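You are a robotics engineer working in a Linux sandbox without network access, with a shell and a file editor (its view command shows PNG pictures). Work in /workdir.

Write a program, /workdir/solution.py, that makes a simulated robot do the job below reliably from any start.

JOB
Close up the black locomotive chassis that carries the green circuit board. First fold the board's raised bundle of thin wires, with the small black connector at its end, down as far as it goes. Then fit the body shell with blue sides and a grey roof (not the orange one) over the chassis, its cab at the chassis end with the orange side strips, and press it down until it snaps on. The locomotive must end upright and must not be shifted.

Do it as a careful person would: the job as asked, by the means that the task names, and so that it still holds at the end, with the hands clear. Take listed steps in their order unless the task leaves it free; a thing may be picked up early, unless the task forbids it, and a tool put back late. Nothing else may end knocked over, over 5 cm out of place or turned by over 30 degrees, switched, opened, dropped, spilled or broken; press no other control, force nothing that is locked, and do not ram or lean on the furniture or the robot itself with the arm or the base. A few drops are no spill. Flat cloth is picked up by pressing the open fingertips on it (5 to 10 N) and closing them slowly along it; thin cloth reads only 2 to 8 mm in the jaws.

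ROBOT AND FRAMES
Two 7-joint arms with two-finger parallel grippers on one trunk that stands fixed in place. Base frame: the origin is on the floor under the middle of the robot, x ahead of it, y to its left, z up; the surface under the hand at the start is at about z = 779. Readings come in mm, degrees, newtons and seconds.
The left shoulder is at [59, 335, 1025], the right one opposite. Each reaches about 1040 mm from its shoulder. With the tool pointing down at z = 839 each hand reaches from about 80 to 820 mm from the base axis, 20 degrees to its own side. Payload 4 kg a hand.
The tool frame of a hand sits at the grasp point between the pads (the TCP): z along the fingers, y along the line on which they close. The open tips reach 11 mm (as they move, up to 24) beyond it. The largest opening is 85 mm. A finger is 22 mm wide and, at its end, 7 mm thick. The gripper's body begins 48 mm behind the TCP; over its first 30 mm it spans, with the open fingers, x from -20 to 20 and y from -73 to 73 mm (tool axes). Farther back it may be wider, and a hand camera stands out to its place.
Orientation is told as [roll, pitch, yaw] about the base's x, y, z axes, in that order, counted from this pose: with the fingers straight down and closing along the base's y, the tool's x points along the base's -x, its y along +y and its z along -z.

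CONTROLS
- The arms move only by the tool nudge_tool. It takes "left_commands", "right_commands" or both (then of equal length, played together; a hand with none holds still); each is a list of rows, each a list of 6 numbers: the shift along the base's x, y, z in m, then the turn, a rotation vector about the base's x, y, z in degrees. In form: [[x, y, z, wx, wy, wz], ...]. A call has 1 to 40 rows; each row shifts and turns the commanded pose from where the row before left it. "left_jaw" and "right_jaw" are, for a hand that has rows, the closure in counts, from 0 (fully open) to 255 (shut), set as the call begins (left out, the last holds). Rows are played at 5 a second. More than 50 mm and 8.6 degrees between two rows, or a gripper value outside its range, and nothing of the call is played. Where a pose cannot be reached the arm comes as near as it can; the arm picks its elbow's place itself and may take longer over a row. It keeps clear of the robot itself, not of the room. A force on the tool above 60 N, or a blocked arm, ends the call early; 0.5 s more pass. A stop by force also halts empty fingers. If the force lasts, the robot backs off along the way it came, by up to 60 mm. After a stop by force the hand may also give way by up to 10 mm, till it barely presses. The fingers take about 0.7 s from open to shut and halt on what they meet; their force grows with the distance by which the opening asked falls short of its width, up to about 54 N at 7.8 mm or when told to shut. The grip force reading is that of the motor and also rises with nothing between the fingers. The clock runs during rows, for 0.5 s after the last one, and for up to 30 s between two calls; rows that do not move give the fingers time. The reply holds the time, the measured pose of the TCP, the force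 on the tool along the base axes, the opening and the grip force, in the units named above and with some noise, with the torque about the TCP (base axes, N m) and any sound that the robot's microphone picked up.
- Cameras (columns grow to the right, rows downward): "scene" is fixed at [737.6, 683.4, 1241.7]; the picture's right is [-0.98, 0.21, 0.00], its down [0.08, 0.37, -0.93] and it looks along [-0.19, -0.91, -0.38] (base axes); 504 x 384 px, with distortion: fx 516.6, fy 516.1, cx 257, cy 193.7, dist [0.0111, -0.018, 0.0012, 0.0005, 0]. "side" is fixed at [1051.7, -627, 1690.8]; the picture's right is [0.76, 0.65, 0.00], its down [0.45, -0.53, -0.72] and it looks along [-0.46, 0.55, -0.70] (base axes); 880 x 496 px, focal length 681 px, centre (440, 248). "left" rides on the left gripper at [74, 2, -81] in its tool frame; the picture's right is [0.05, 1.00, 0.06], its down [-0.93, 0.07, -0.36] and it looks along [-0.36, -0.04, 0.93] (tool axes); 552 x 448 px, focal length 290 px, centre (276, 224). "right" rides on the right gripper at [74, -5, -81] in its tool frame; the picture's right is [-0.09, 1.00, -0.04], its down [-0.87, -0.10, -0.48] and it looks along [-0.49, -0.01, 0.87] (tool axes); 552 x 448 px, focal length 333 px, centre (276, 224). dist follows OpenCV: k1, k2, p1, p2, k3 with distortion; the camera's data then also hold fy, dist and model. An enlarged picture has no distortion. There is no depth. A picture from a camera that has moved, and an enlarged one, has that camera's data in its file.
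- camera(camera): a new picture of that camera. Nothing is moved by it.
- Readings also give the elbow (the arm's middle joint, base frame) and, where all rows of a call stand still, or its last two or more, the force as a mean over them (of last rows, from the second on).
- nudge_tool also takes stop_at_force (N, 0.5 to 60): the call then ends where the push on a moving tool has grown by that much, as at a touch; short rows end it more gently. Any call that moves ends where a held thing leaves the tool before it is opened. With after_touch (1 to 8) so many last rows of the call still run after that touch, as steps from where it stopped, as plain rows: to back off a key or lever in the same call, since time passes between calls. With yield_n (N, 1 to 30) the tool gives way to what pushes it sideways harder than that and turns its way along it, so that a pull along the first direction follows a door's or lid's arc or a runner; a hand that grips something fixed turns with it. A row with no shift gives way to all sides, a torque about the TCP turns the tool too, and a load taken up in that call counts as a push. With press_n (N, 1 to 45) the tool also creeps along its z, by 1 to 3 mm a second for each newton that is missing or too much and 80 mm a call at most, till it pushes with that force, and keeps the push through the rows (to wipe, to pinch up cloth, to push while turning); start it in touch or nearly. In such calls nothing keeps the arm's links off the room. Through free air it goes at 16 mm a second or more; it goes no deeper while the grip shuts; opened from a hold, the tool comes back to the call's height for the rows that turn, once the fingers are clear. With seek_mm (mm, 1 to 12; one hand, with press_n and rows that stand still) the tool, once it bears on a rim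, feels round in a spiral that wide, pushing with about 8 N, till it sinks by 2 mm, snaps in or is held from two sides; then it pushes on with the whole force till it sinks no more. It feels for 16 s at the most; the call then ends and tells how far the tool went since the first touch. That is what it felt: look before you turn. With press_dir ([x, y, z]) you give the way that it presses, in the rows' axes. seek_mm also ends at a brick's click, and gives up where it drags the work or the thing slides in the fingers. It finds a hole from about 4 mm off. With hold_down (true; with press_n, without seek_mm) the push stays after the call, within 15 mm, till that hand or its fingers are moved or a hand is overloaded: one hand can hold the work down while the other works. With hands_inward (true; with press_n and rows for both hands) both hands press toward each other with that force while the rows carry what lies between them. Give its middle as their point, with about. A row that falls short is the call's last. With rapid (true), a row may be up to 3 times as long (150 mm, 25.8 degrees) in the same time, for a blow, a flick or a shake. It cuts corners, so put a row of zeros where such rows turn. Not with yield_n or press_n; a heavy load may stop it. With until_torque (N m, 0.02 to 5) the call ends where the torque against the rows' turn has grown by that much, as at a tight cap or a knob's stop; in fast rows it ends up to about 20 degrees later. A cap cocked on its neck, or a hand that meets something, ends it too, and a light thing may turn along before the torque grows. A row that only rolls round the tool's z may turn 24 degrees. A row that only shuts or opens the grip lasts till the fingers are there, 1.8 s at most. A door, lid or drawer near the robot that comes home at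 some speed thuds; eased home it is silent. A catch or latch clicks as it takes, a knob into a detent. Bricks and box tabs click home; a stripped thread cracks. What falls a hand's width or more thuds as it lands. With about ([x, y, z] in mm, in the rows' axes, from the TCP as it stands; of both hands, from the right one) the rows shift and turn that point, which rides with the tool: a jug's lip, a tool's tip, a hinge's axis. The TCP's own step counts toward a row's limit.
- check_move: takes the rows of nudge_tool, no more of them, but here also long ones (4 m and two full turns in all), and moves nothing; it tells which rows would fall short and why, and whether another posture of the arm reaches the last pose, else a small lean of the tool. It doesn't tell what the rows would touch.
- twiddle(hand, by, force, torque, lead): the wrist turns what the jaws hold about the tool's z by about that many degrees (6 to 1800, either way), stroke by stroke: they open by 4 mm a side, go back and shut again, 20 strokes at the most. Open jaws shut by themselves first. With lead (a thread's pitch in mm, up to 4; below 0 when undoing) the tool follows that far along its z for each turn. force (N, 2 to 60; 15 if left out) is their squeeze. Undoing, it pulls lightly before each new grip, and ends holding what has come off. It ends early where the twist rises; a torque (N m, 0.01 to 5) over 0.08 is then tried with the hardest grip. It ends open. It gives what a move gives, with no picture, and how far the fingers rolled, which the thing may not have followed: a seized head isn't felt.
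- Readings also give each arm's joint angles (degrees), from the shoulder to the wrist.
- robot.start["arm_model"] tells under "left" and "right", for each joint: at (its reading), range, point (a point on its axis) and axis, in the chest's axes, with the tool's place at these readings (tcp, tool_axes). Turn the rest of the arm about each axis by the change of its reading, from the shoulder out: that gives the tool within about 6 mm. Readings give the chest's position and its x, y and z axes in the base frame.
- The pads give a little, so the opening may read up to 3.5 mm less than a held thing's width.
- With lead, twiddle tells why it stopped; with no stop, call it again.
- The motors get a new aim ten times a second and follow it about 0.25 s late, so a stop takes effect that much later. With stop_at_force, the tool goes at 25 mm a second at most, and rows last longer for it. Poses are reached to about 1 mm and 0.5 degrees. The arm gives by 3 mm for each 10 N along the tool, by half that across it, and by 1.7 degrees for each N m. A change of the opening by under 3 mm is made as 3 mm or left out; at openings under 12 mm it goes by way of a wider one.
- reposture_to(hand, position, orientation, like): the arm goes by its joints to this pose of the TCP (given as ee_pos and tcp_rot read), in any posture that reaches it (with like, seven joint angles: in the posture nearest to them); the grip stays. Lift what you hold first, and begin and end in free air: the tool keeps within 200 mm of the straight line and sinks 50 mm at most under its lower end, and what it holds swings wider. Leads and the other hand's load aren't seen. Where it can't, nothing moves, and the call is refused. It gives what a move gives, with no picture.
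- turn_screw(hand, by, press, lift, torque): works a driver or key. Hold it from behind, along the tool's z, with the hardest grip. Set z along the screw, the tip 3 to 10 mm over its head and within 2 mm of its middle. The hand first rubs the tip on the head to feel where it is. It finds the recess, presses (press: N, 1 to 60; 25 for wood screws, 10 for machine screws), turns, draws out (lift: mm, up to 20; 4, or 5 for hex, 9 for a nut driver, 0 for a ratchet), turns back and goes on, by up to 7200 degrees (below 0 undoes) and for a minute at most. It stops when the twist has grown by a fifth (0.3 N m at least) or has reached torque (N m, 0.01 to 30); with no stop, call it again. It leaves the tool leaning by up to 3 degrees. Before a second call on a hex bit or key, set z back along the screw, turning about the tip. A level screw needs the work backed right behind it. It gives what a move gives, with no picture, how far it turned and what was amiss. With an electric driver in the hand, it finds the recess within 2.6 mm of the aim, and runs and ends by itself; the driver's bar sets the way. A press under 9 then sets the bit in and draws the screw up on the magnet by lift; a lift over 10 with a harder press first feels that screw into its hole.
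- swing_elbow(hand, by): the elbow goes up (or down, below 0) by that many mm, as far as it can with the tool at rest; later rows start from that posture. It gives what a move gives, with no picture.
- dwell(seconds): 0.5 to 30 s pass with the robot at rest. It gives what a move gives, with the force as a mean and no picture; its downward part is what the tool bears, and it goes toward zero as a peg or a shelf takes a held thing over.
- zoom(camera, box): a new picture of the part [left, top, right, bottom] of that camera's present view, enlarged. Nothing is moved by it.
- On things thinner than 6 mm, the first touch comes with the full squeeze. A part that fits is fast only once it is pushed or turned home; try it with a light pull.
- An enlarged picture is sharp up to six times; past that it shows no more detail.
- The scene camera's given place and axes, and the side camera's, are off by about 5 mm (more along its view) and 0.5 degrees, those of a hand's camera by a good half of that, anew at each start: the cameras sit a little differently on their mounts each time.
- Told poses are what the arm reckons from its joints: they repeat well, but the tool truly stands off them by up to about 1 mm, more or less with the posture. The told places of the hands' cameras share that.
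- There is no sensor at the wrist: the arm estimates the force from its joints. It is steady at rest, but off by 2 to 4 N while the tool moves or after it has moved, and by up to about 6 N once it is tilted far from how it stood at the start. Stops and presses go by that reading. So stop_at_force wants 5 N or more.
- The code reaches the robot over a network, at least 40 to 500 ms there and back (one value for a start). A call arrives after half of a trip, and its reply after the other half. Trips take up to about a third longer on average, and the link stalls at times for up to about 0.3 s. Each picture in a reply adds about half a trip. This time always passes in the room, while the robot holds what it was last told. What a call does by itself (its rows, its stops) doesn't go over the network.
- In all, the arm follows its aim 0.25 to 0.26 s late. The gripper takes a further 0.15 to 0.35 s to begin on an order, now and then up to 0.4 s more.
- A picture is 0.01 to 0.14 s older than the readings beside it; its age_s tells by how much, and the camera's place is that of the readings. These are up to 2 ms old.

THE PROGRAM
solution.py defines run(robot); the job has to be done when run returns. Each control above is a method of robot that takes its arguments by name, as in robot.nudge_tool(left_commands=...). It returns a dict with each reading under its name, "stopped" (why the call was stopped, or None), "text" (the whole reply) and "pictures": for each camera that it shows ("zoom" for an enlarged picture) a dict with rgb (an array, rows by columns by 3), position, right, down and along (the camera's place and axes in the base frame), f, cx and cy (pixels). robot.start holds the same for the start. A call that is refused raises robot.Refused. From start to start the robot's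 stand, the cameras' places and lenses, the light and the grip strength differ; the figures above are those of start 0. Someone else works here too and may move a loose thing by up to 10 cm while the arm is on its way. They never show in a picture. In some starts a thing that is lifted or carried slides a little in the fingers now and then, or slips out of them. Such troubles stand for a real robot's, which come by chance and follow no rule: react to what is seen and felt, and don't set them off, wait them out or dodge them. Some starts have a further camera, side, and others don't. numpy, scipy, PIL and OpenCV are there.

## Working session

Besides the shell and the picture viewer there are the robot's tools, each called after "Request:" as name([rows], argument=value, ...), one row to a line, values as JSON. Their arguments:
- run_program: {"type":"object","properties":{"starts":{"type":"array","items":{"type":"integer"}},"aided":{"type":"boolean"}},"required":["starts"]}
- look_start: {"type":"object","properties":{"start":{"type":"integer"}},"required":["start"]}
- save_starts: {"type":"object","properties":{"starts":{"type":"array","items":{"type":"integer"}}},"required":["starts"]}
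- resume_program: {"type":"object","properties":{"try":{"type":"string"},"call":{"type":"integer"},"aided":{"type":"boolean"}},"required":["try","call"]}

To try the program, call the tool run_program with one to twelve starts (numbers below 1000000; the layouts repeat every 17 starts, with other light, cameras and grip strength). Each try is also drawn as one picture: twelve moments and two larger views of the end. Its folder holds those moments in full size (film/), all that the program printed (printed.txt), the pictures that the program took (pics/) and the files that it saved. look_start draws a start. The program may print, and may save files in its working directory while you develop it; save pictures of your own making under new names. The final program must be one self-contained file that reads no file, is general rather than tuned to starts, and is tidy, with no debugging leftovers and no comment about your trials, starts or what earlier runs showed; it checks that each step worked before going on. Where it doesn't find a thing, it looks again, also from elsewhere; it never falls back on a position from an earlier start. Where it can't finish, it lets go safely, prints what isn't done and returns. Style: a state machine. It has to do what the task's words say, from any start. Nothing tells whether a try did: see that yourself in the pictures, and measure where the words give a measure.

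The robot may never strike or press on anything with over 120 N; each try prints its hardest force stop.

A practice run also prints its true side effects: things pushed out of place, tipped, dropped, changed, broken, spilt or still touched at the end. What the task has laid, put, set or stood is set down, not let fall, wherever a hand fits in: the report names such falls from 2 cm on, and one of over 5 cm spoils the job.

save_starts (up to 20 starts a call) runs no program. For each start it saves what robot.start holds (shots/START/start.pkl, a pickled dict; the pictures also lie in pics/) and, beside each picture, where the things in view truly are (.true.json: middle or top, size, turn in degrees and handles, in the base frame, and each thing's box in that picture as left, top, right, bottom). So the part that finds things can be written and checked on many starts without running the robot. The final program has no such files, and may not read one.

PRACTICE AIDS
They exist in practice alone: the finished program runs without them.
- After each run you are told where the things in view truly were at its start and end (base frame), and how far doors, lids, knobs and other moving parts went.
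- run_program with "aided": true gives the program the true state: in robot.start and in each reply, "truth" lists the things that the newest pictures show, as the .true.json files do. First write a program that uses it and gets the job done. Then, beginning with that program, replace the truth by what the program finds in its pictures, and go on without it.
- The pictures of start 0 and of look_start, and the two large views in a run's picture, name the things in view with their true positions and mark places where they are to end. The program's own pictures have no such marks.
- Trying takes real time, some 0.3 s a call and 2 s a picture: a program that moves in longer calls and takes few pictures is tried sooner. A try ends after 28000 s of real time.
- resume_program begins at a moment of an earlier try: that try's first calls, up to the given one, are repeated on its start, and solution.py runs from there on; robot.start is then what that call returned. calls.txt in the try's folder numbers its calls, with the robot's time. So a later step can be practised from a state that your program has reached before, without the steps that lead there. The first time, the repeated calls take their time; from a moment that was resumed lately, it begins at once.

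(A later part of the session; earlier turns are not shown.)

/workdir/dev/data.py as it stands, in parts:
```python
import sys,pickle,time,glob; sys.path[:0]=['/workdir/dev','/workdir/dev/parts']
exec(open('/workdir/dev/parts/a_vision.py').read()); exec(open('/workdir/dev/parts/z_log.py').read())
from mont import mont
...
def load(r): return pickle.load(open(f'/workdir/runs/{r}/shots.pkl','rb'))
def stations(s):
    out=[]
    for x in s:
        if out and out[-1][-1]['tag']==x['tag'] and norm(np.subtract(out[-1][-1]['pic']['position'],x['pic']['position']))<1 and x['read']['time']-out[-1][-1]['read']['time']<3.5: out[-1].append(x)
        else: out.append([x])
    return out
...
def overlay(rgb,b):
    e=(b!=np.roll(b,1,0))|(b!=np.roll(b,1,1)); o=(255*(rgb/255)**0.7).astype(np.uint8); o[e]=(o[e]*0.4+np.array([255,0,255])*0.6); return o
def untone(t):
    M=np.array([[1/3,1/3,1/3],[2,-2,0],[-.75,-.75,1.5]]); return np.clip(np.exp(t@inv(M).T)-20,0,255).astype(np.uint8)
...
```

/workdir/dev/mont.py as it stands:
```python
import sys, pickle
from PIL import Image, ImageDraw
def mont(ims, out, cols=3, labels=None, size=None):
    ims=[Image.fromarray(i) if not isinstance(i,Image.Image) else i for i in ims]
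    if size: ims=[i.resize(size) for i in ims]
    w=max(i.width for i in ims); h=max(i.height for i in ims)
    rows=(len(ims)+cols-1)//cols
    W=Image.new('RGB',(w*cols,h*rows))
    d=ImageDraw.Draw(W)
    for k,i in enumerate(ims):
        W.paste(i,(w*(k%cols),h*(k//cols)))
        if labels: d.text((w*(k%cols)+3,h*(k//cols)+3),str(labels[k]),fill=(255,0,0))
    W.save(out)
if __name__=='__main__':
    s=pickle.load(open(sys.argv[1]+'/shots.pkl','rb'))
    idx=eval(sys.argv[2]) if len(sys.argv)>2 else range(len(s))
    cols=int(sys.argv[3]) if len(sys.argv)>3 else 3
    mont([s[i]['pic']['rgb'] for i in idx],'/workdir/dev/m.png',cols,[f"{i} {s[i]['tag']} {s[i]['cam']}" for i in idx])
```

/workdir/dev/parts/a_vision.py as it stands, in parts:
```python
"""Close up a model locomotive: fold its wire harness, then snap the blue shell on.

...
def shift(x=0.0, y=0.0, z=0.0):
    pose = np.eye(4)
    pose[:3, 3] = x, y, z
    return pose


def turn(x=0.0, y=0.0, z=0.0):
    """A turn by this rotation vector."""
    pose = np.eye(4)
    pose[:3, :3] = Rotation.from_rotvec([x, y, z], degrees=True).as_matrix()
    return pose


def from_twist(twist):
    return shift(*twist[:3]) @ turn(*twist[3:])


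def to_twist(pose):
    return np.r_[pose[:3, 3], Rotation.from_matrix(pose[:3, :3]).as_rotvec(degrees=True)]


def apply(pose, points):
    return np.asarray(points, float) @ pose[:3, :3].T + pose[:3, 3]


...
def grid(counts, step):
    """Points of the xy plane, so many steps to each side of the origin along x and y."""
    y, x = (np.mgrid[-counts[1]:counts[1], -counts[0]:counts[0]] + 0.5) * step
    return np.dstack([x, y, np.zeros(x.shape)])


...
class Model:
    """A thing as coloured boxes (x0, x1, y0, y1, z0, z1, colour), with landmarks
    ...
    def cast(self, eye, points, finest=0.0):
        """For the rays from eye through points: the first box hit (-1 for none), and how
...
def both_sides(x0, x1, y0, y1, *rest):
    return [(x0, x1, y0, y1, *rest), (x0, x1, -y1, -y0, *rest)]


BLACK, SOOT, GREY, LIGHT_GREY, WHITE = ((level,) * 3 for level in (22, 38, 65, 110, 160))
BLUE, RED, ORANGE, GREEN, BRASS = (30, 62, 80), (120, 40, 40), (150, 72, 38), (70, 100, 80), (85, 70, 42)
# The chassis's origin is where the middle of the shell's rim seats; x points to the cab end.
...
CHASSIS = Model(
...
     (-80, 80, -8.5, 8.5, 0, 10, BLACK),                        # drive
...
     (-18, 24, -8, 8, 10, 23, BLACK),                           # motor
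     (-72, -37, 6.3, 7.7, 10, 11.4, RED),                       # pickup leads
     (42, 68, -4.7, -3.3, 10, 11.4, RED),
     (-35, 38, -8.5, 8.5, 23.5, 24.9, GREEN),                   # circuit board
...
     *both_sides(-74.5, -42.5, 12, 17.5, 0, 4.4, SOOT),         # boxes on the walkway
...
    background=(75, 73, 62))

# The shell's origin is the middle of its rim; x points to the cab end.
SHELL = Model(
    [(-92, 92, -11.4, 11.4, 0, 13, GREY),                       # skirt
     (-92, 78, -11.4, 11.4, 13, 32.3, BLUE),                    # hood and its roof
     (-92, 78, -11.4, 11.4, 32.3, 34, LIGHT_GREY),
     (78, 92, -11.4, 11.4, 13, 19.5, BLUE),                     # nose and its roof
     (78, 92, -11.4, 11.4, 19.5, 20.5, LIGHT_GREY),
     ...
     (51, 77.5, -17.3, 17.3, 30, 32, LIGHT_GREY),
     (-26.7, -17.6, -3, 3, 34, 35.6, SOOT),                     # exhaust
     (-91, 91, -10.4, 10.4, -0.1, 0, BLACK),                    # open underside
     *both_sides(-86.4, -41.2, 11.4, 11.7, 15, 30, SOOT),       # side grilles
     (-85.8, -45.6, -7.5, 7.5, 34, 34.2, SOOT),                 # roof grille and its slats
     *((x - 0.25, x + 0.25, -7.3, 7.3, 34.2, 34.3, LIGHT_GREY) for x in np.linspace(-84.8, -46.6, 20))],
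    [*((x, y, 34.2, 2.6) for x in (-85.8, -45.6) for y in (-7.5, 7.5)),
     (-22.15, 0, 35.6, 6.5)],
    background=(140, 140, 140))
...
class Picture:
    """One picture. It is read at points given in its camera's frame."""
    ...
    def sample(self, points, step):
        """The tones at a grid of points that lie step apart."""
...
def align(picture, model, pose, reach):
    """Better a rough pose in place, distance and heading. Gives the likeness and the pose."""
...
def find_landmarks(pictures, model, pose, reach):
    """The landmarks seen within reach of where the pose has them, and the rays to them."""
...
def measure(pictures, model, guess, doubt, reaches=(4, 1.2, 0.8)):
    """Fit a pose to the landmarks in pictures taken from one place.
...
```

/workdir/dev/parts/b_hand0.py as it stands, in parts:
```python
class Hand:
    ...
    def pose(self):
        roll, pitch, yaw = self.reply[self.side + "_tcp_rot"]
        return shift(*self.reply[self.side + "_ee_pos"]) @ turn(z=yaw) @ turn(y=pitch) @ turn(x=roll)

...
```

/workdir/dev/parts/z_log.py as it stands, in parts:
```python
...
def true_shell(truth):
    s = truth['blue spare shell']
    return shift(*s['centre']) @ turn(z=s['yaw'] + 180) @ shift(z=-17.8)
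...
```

```bash
cd /workdir/dev; python3 - <<'E'
s=open('parts/a_vision.py').read()
a=s.index('SILL_MARKS = '); b=s.index("# The shell's origin")
s=s[:a]+'''SILL_MARKS = (-89.95, -73.0, -58.2, -44.15, -27.85, -13.8, 4.9, 21.05, 36.4, 53.75, 71.3, 88.8)
CHASSIS = Model(
    [(-92.5, 92.5, -18, 18, -5.1, 0, SOOT),                     # deck
     (-101, 101, -16, 16, -5.1, -0.5, SOOT),                    # end platforms
     (-100, 100, -16, 16, -20, -5.1, BLACK),                    # pilots, trucks and tank
     (-80, 80, -8.5, 8.5, 0, 10, BLACK),                        # drive
     (-33.5, -18.5, -7.5, 7.5, 2, 14, BRASS),                   # flywheels
     (24.5, 39.5, -7.5, 7.5, 2, 14, BRASS),
     (-18, 24, -8, 8, 10, 23, BLACK),                           # motor
     (-72, -37, 6.3, 7.7, 10, 11.4, RED),                       # pickup leads
     (42, 68, -4.7, -3.3, 10, 11.4, RED),
     (-35, 38, -8.5, 8.5, 23.5, 24.9, GREEN),                   # circuit board
     (21.2, 29.8, -5.65, 4.15, 24.9, 26.4, SOOT),               # chip and its label
     (22.2, 28.8, -4.65, 3.15, 26.4, 26.5, WHITE),
     *both_sides(-74.5, -42.5, 12, 17.5, 0, 4.4, SOOT),         # boxes on the walkway
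     *both_sides(40.7, 91.7, 11.8, 17.9, 0, 5.2, SOOT),         # cab base and its strips
     *both_sides(40.7, 91.7, 17.9, 18.1, 0, 5.2, ORANGE),
     *((x - 0.7, x + 0.7, -0.7, 0.7, 1.4, 1.5, WHITE) for x in (-95.35, 95.35)),    # coupler screws
     *((x - 1.15, x + 1.15, 18, 18.07, -3.05, -1.15, WHITE) for x in SILL_MARKS)],
    [*((x, 18.07, -2.1, 1.9) for x in SILL_MARKS),
     *((x, 18.1, 2.6, 3.5) for x in (40.7, 91.7)),
     *((x, 0, 1.5, 1.7) for x in (-95.35, 95.35)),
     (25.5, -0.75, 26.5, 4.8)],
    background=(75, 73, 62))

'''+s[b:]
open('parts/a_vision.py','w').write(s)
E
python3 t5.py 2>/dev/null | grep -v '^    ' ; cat > t6.py <<'E'
exec(open('/workdir/dev/data.py').read())
R=pickle.load(open('R.pkl','rb')); ims=[]
for r in ('010_start7','010_start2'):
    s=load(r); he,C=R[r]
    for st in stations(s):
        if st[0]['tag'] not in ('lift','inhand','seated','grip'): continue
        P=[Picture(x['pic']) for x in st]; rd=st[0]['read']; ro,pi,ya=rd['left_tcp_rot']; H=shift(*rd['left_ee_pos'])@turn(z=ya)@turn(y=pi)@turn(x=ro)
        G=shift(z=32)@turn(y=25); g=inv(P[0].camera@he)@H@inv(G)
        m=measure(P,SHELL,g,(10,10,10,.2,5,5))
        print(r,st[0]['tag'],to_twist(inv(g)@m.pose),m.landmarks,np.sqrt(np.diag(m.covariance)), to_twist(inv(C)@P[0].camera@he@m.pose) if st[0]['tag']=='seated' else '')
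        if st[0]['tag']=='inhand':
            pts,rays=find_landmarks(P,SHELL,m.pose,0.8); pl=apply(m.pose,pts); print(((rays*pl[:,2:]-pl)@m.pose[:3,:3])[:,:2].ravel())
            for p,x in zip(P,(-69,-35)):
                pts=apply(m.pose@shift(x,0,34.2),grid((500,260),0.05)); I=inv(m.pose); b,_=SHELL.cast(I[:3,3],apply(I,pts))
                ims.append(overlay(untone(p.sample(pts,0.05)),b))
mont(ims,'m.png',2)
E
python3 t6.py
```

```text
007_start3 [-0.55 -4.41 -5.62  0.12 -0.13  0.04  0.14  0.33  0.31 -0.01 -0.05  0.00]
010_start6 [-1.78  1.53 -1.71 -0.06 -0.08 -0.05 -1.10 -1.46  0.46 -0.00  0.05 -0.17]
010_start7 [-0.73 -2.29  0.55  0.06 -0.09 -0.08  1.13 -0.73 -0.24 -0.01 -0.07 -0.19]
010_start2 [-2.79 -0.93  2.93  0.27 -0.10 -0.36 -2.28  3.24 -0.23 -0.00  0.05  0.04]
[-95.35   0.00   1.50] [ 0.04 -0.03  0.08] 14 0.1
[-89.95  18.07  -2.10] [ 0.05  0.02 -0.02] 13 0.06
[-73.00  18.07  -2.10] [ 0.06  0.04  0.00] 12 0.07
[-58.20  18.07  -2.10] [ 0.06  0.04  0.01] 12 0.08
[-44.15  18.07  -2.10] [ 0.04  0.03  0.02] 13 0.04
[-27.85  18.07  -2.10] [ 0.01  0.02  0.03] 11 0.05
[-13.80  18.07  -2.10] [ 0.02  0.03  0.05] 12 0.03
[ 4.90 18.07 -2.10] [-0.02  0.02  0.03] 16 0.04
[21.05 18.07 -2.10] [ 0.01 -0.02  0.02] 23 0.03
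[25.50 -0.75 26.50] [ 0.03 -0.02  0.00] 25 0.05
[36.40 18.07 -2.10] [ 0.01 -0.00  0.04] 22 0.03
[ 40.70  18.10   2.60] [-0.00 -0.09 -0.10] 23 0.03
[53.75 18.07 -2.10] [ 0.00 -0.01 -0.11] 23 0.03
[71.30 18.07 -2.10] [-0.02  0.01 -0.05] 22 0.03
[88.80 18.07 -2.10] [ 0.01 -0.01 -0.06] 22 0.04
[ 91.70  18.10   2.60] [ 0.04 -0.12  0.00] 22 0.06
[ 95.35   0.00   1.50] [-0.05 -0.07  0.06] 23 0.09
010_start7 grip [ 0.83  0.89  1.55 -0.07 -1.11  0.22] 5 [ 0.27  0.14  0.68  0.19  0.47  0.08] 
010_start7 lift [ 0.55  0.85  1.21 -0.07 -1.01  0.20] 5 [ 0.25  0.14  0.64  0.19  0.44  0.08] 
010_start7 inhand [ 0.72  0.50  1.58 -0.07 -0.98  0.13] 5 [ 0.25  0.14  0.63  0.19  0.44  0.07] 
[-0.06  0.01  0.06 -0.02 -0.02  0.03  0.00 -0.04  0.02  0.02]
010_start7 seated [ 0.68  0.63  1.75 -0.02 -1.08  0.11] 5 [ 0.24  0.14  0.62  0.19  0.43  0.07] [ 0.37  1.65  2.49  0.09 -1.21  0.55]
010_start2 grip [-2.66 -1.89  3.97 -0.01 -0.67 -0.24] 5 [ 0.24  0.14  0.61  0.19  0.44  0.07] 
010_start2 lift [-2.91 -1.65  3.78 -0.00 -0.52 -0.22] 5 [ 0.24  0.14  0.60  0.19  0.44  0.07] 
010_start2 inhand [-2.63 -1.33  3.42 -0.00 -0.52 -0.20] 5 [ 0.24  0.14  0.60  0.19  0.44  0.07] 
[-0.01 -0.02  0.01  0.01 -0.01  0.02 -0.00  0.00  0.00 -0.01]
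010_start2 seated [-2.80 -1.63  3.89  0.00 -0.51 -0.06] 5 [ 0.24  0.14  0.60  0.19  0.44  0.07] [ 0.45 -5.16  4.51  0.00 -0.66 -0.17]
```

View /workdir/dev/m.png

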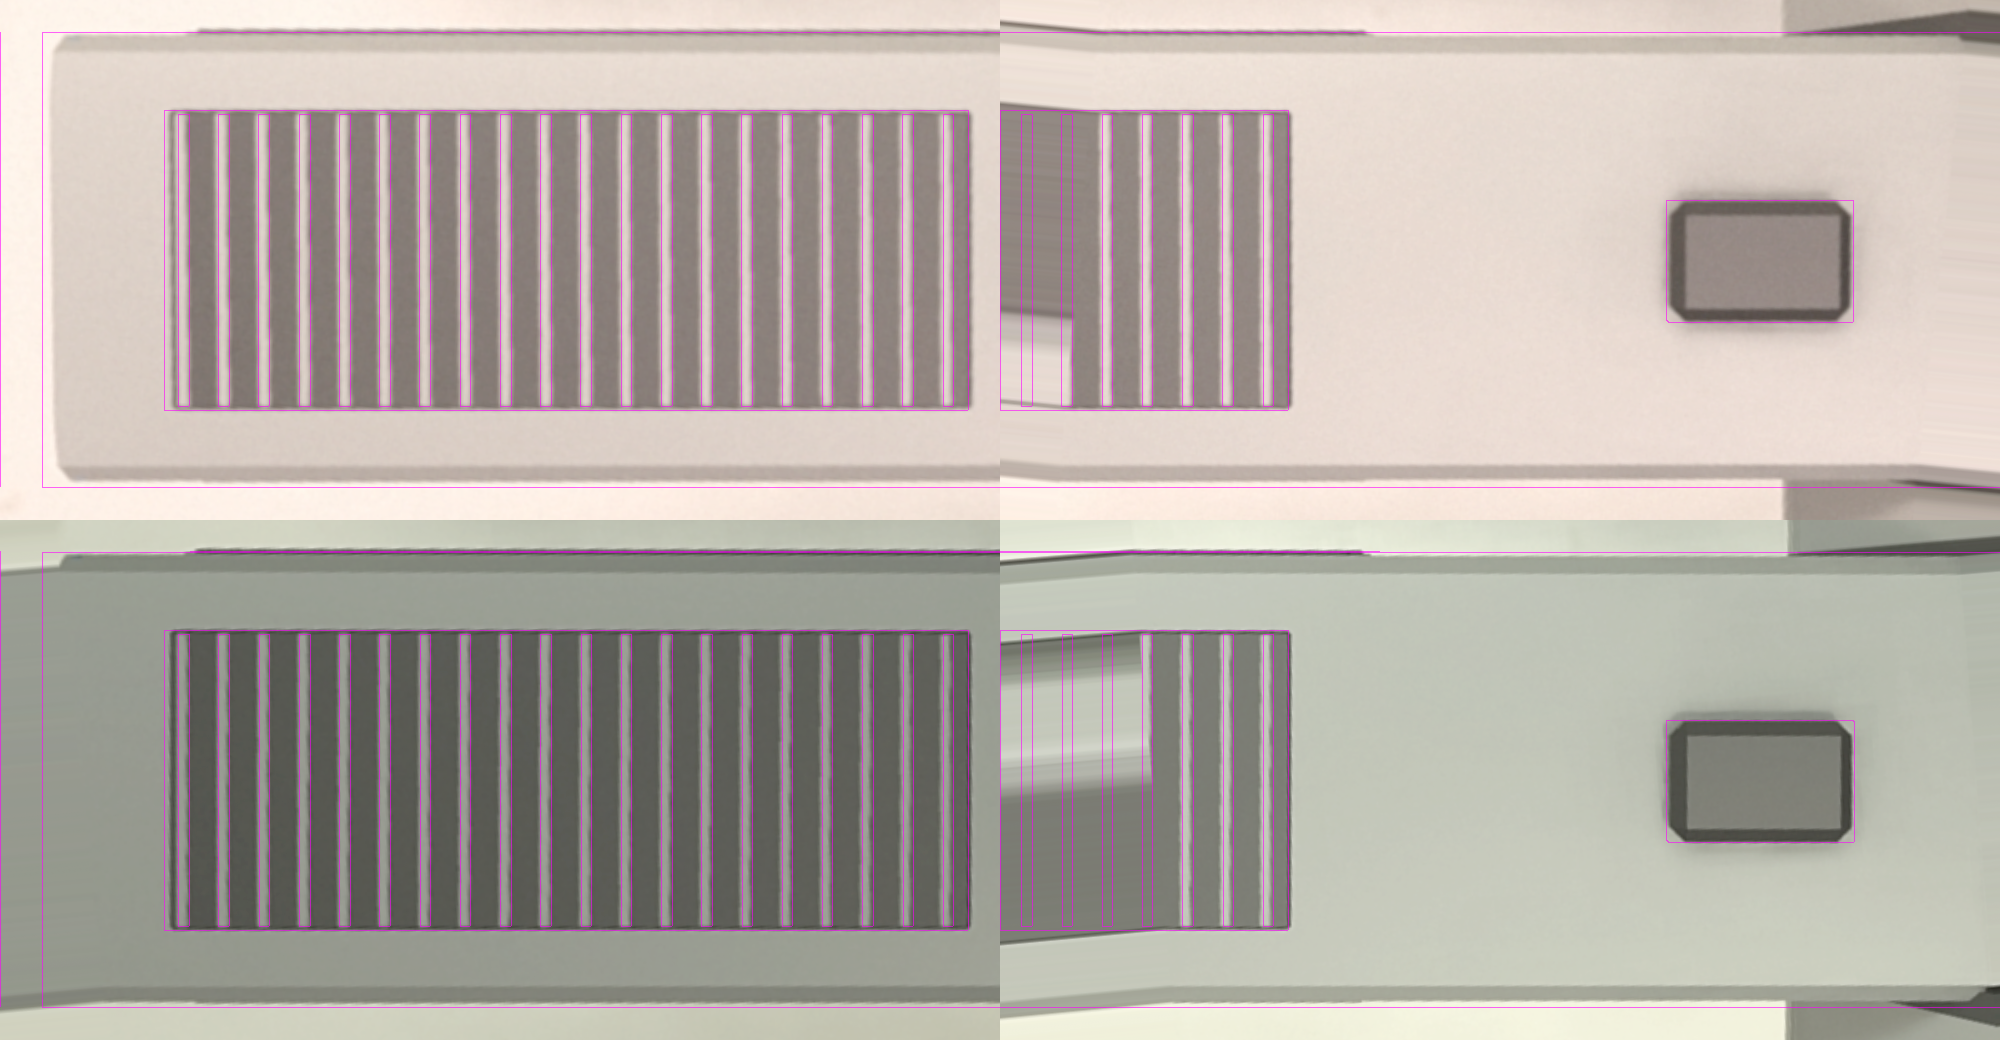

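```bash
cd /workdir/dev; python3 - <<'E'
s=open('parts/a_vision.py').read()
s=s.replace("(-85.8, -45.6, -7.5, 7.5, 34, 34.2, SOOT), ","(-85.4, -45.7, -7.4, 7.4, 34, 34.2, SOOT), ")
s=s.replace("np.linspace(-84.8, -46.6, 20)","np.linspace(-84.7, -46.7, 20)").replace("-7.3, 7.3, 34.2","-7.25, 7.25, 34.2")
s=s.replace("for x in (-85.8, -45.6) for y in (-7.5, 7.5)","for x in (-84.7, -46.7) for y in (-7.4, 7.4)")
s=s.replace("(-26.7, -17.6, -3, 3, 34, 35.6, SOOT), ","(-26.8, -17.8, -3, 3, 34, 35.6, SOOT), ").replace("(-22.15, 0, 35.6, 6.5)","(-22.3, 0, 35.6, 6.5)")
open('parts/a_vision.py','w').write(s)
E
cat > t7.py <<'E'
exec(open('/workdir/dev/data.py').read())
R=pickle.load(open('R.pkl','rb')); r='007_start3'; s=load(r); he,C=R[r]; S=true_shell(s[-1]['truth']); S[2,3]=C[2,3]-37.35
sts=[[Picture(x['pic']) for x in st] for st in stations(s) if st[0]['tag']=='sh']
SHELL.landmarks=np.vstack([SHELL.landmarks,[(x,y,z,2.) for x in (-86.4,-41.2) for y in(11.7,) for z in (15,30)]])
A={}
for P in sts:
    g=inv(P[0].camera@he)@S; l,a=align(P[0],SHELL,g@from_twist([5,-6,7,0,0,3]),20); m=measure(P,SHELL,a,(10,10,10,.2,.2,5)); print('%.2f'%l,to_twist(inv(m.pose)@a),to_twist(inv(g)@m.pose),m.landmarks)
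    I=inv(g)
    for p,ra in zip(*find_landmarks(P,SHELL,m.pose,0.8)): A.setdefault(tuple(p),[]).append((I[:3,3],I[:3,:3]@ra/norm(ra)))
for p,L in sorted(A.items()):
    o,d=map(np.array,zip(*L)); f=lambda X:np.cross(X-o,d).ravel()
    X=least_squares(f,p).x; print(np.array(p),X-p,len(L),np.median(norm(f(X).reshape(-1,3),axis=1)).round(2))
ims=[]
for r in ('010_start6','010_start7','010_start2'):
    s=load(r); he,C=R[r]
    for x in s:
        if x['tag'] in('h','h0') and len(ims)<8:
            p=Picture(x['pic']); m=measure([p],CHASSIS,inv(p.camera@he)@C,(1,1,1,.2,.2,.2)); ang=x['truth']['wire harness']['now']
            F=m.pose@shift(40,-2,30)@turn(y=-(ang+63)); pts=apply(F@shift(15,0,0)@turn(x=-90),grid((250,150),0.08))
            im=(255*(untone(p.sample(pts,0.08))/255)**.6).astype(np.uint8)
            for u in range(0,36,5):
                for v in range(-10,11,5): cv2.circle(im,(int(250+(u-15)/.08),int(150-v/.08)),1,(255,0,255),-1)
            cv2.putText(im,f"{ang} {x['truth']['harness socket']['now']}",(5,15),0,.5,(0,255,0)); ims.append(im)
mont(ims,'m.png',4)
E
python3 t7.py; python3 t6.py | grep inhand; python3 t7.py >/dev/null
```

```text
0.60 [ 1.56 -0.21 -2.08  0.23 -0.18  0.25] [-0.59  0.24  1.03 -0.23  0.18 -0.45] 8
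0.56 [-0.01  0.58 -0.78 -0.00  0.12  0.21] [ 0.74  0.47  1.69  0.00 -0.12 -0.41] 5
0.68 [ -5.75   6.15 -14.63  -0.05   0.09   0.28] [ 0.57 -0.42  1.41  0.05 -0.09 -0.48] 5
0.74 [-2.06  0.11 -3.32 -0.02  0.12 -0.56] [ 2.36  0.20  2.05  0.02 -0.12 -0.44] 5
0.70 [ 0.20 -0.87 -1.52  0.14  0.00  0.02] [-0.23  0.88  0.57 -0.14 -0.00 -0.22] 8
0.80 [ 1.01  0.93  1.56  0.11 -0.20  0.44] [-0.58 -0.82 -1.24 -0.11  0.20 -0.64] 8
0.75 [ 0.73 -0.83 -0.69  0.06 -0.07 -0.43] [ 0.22  0.08 -0.19 -0.06  0.07 -0.57] 7
[-86.40  11.70  15.00] [-0.13  0.52 -0.27] 4 0.18
[-86.40  11.70  30.00] [-0.02  0.53 -0.46] 4 0.19
[-84.70  -7.40  34.20] [-0.16  0.84 -0.17] 7 0.16
[-84.70   7.40  34.20] [-0.01  1.05 -0.14] 7 0.22
[-46.70  -7.40  34.20] [ 0.08  0.54 -0.12] 7 0.23
[-46.70   7.40  34.20] [ 0.19  0.75 -0.10] 7 0.23
[-41.20  11.70  15.00] [-0.15  0.28  0.34] 4 0.17
[-41.20  11.70  30.00] [-0.11  0.18 -0.38] 4 0.14
[-22.30   0.00  35.60] [ 0.53  0.59 -0.36] 7 0.2
010_start7 inhand [ 0.85  0.49  2.19 -0.06 -1.02  0.12] 5 [ 0.25  0.14  0.62  0.19  0.43  0.08] 
010_start2 inhand [-2.51 -1.36  4.10  0.02 -0.60 -0.21] 5 [ 0.25  0.15  0.62  0.19  0.46  0.08] 
```

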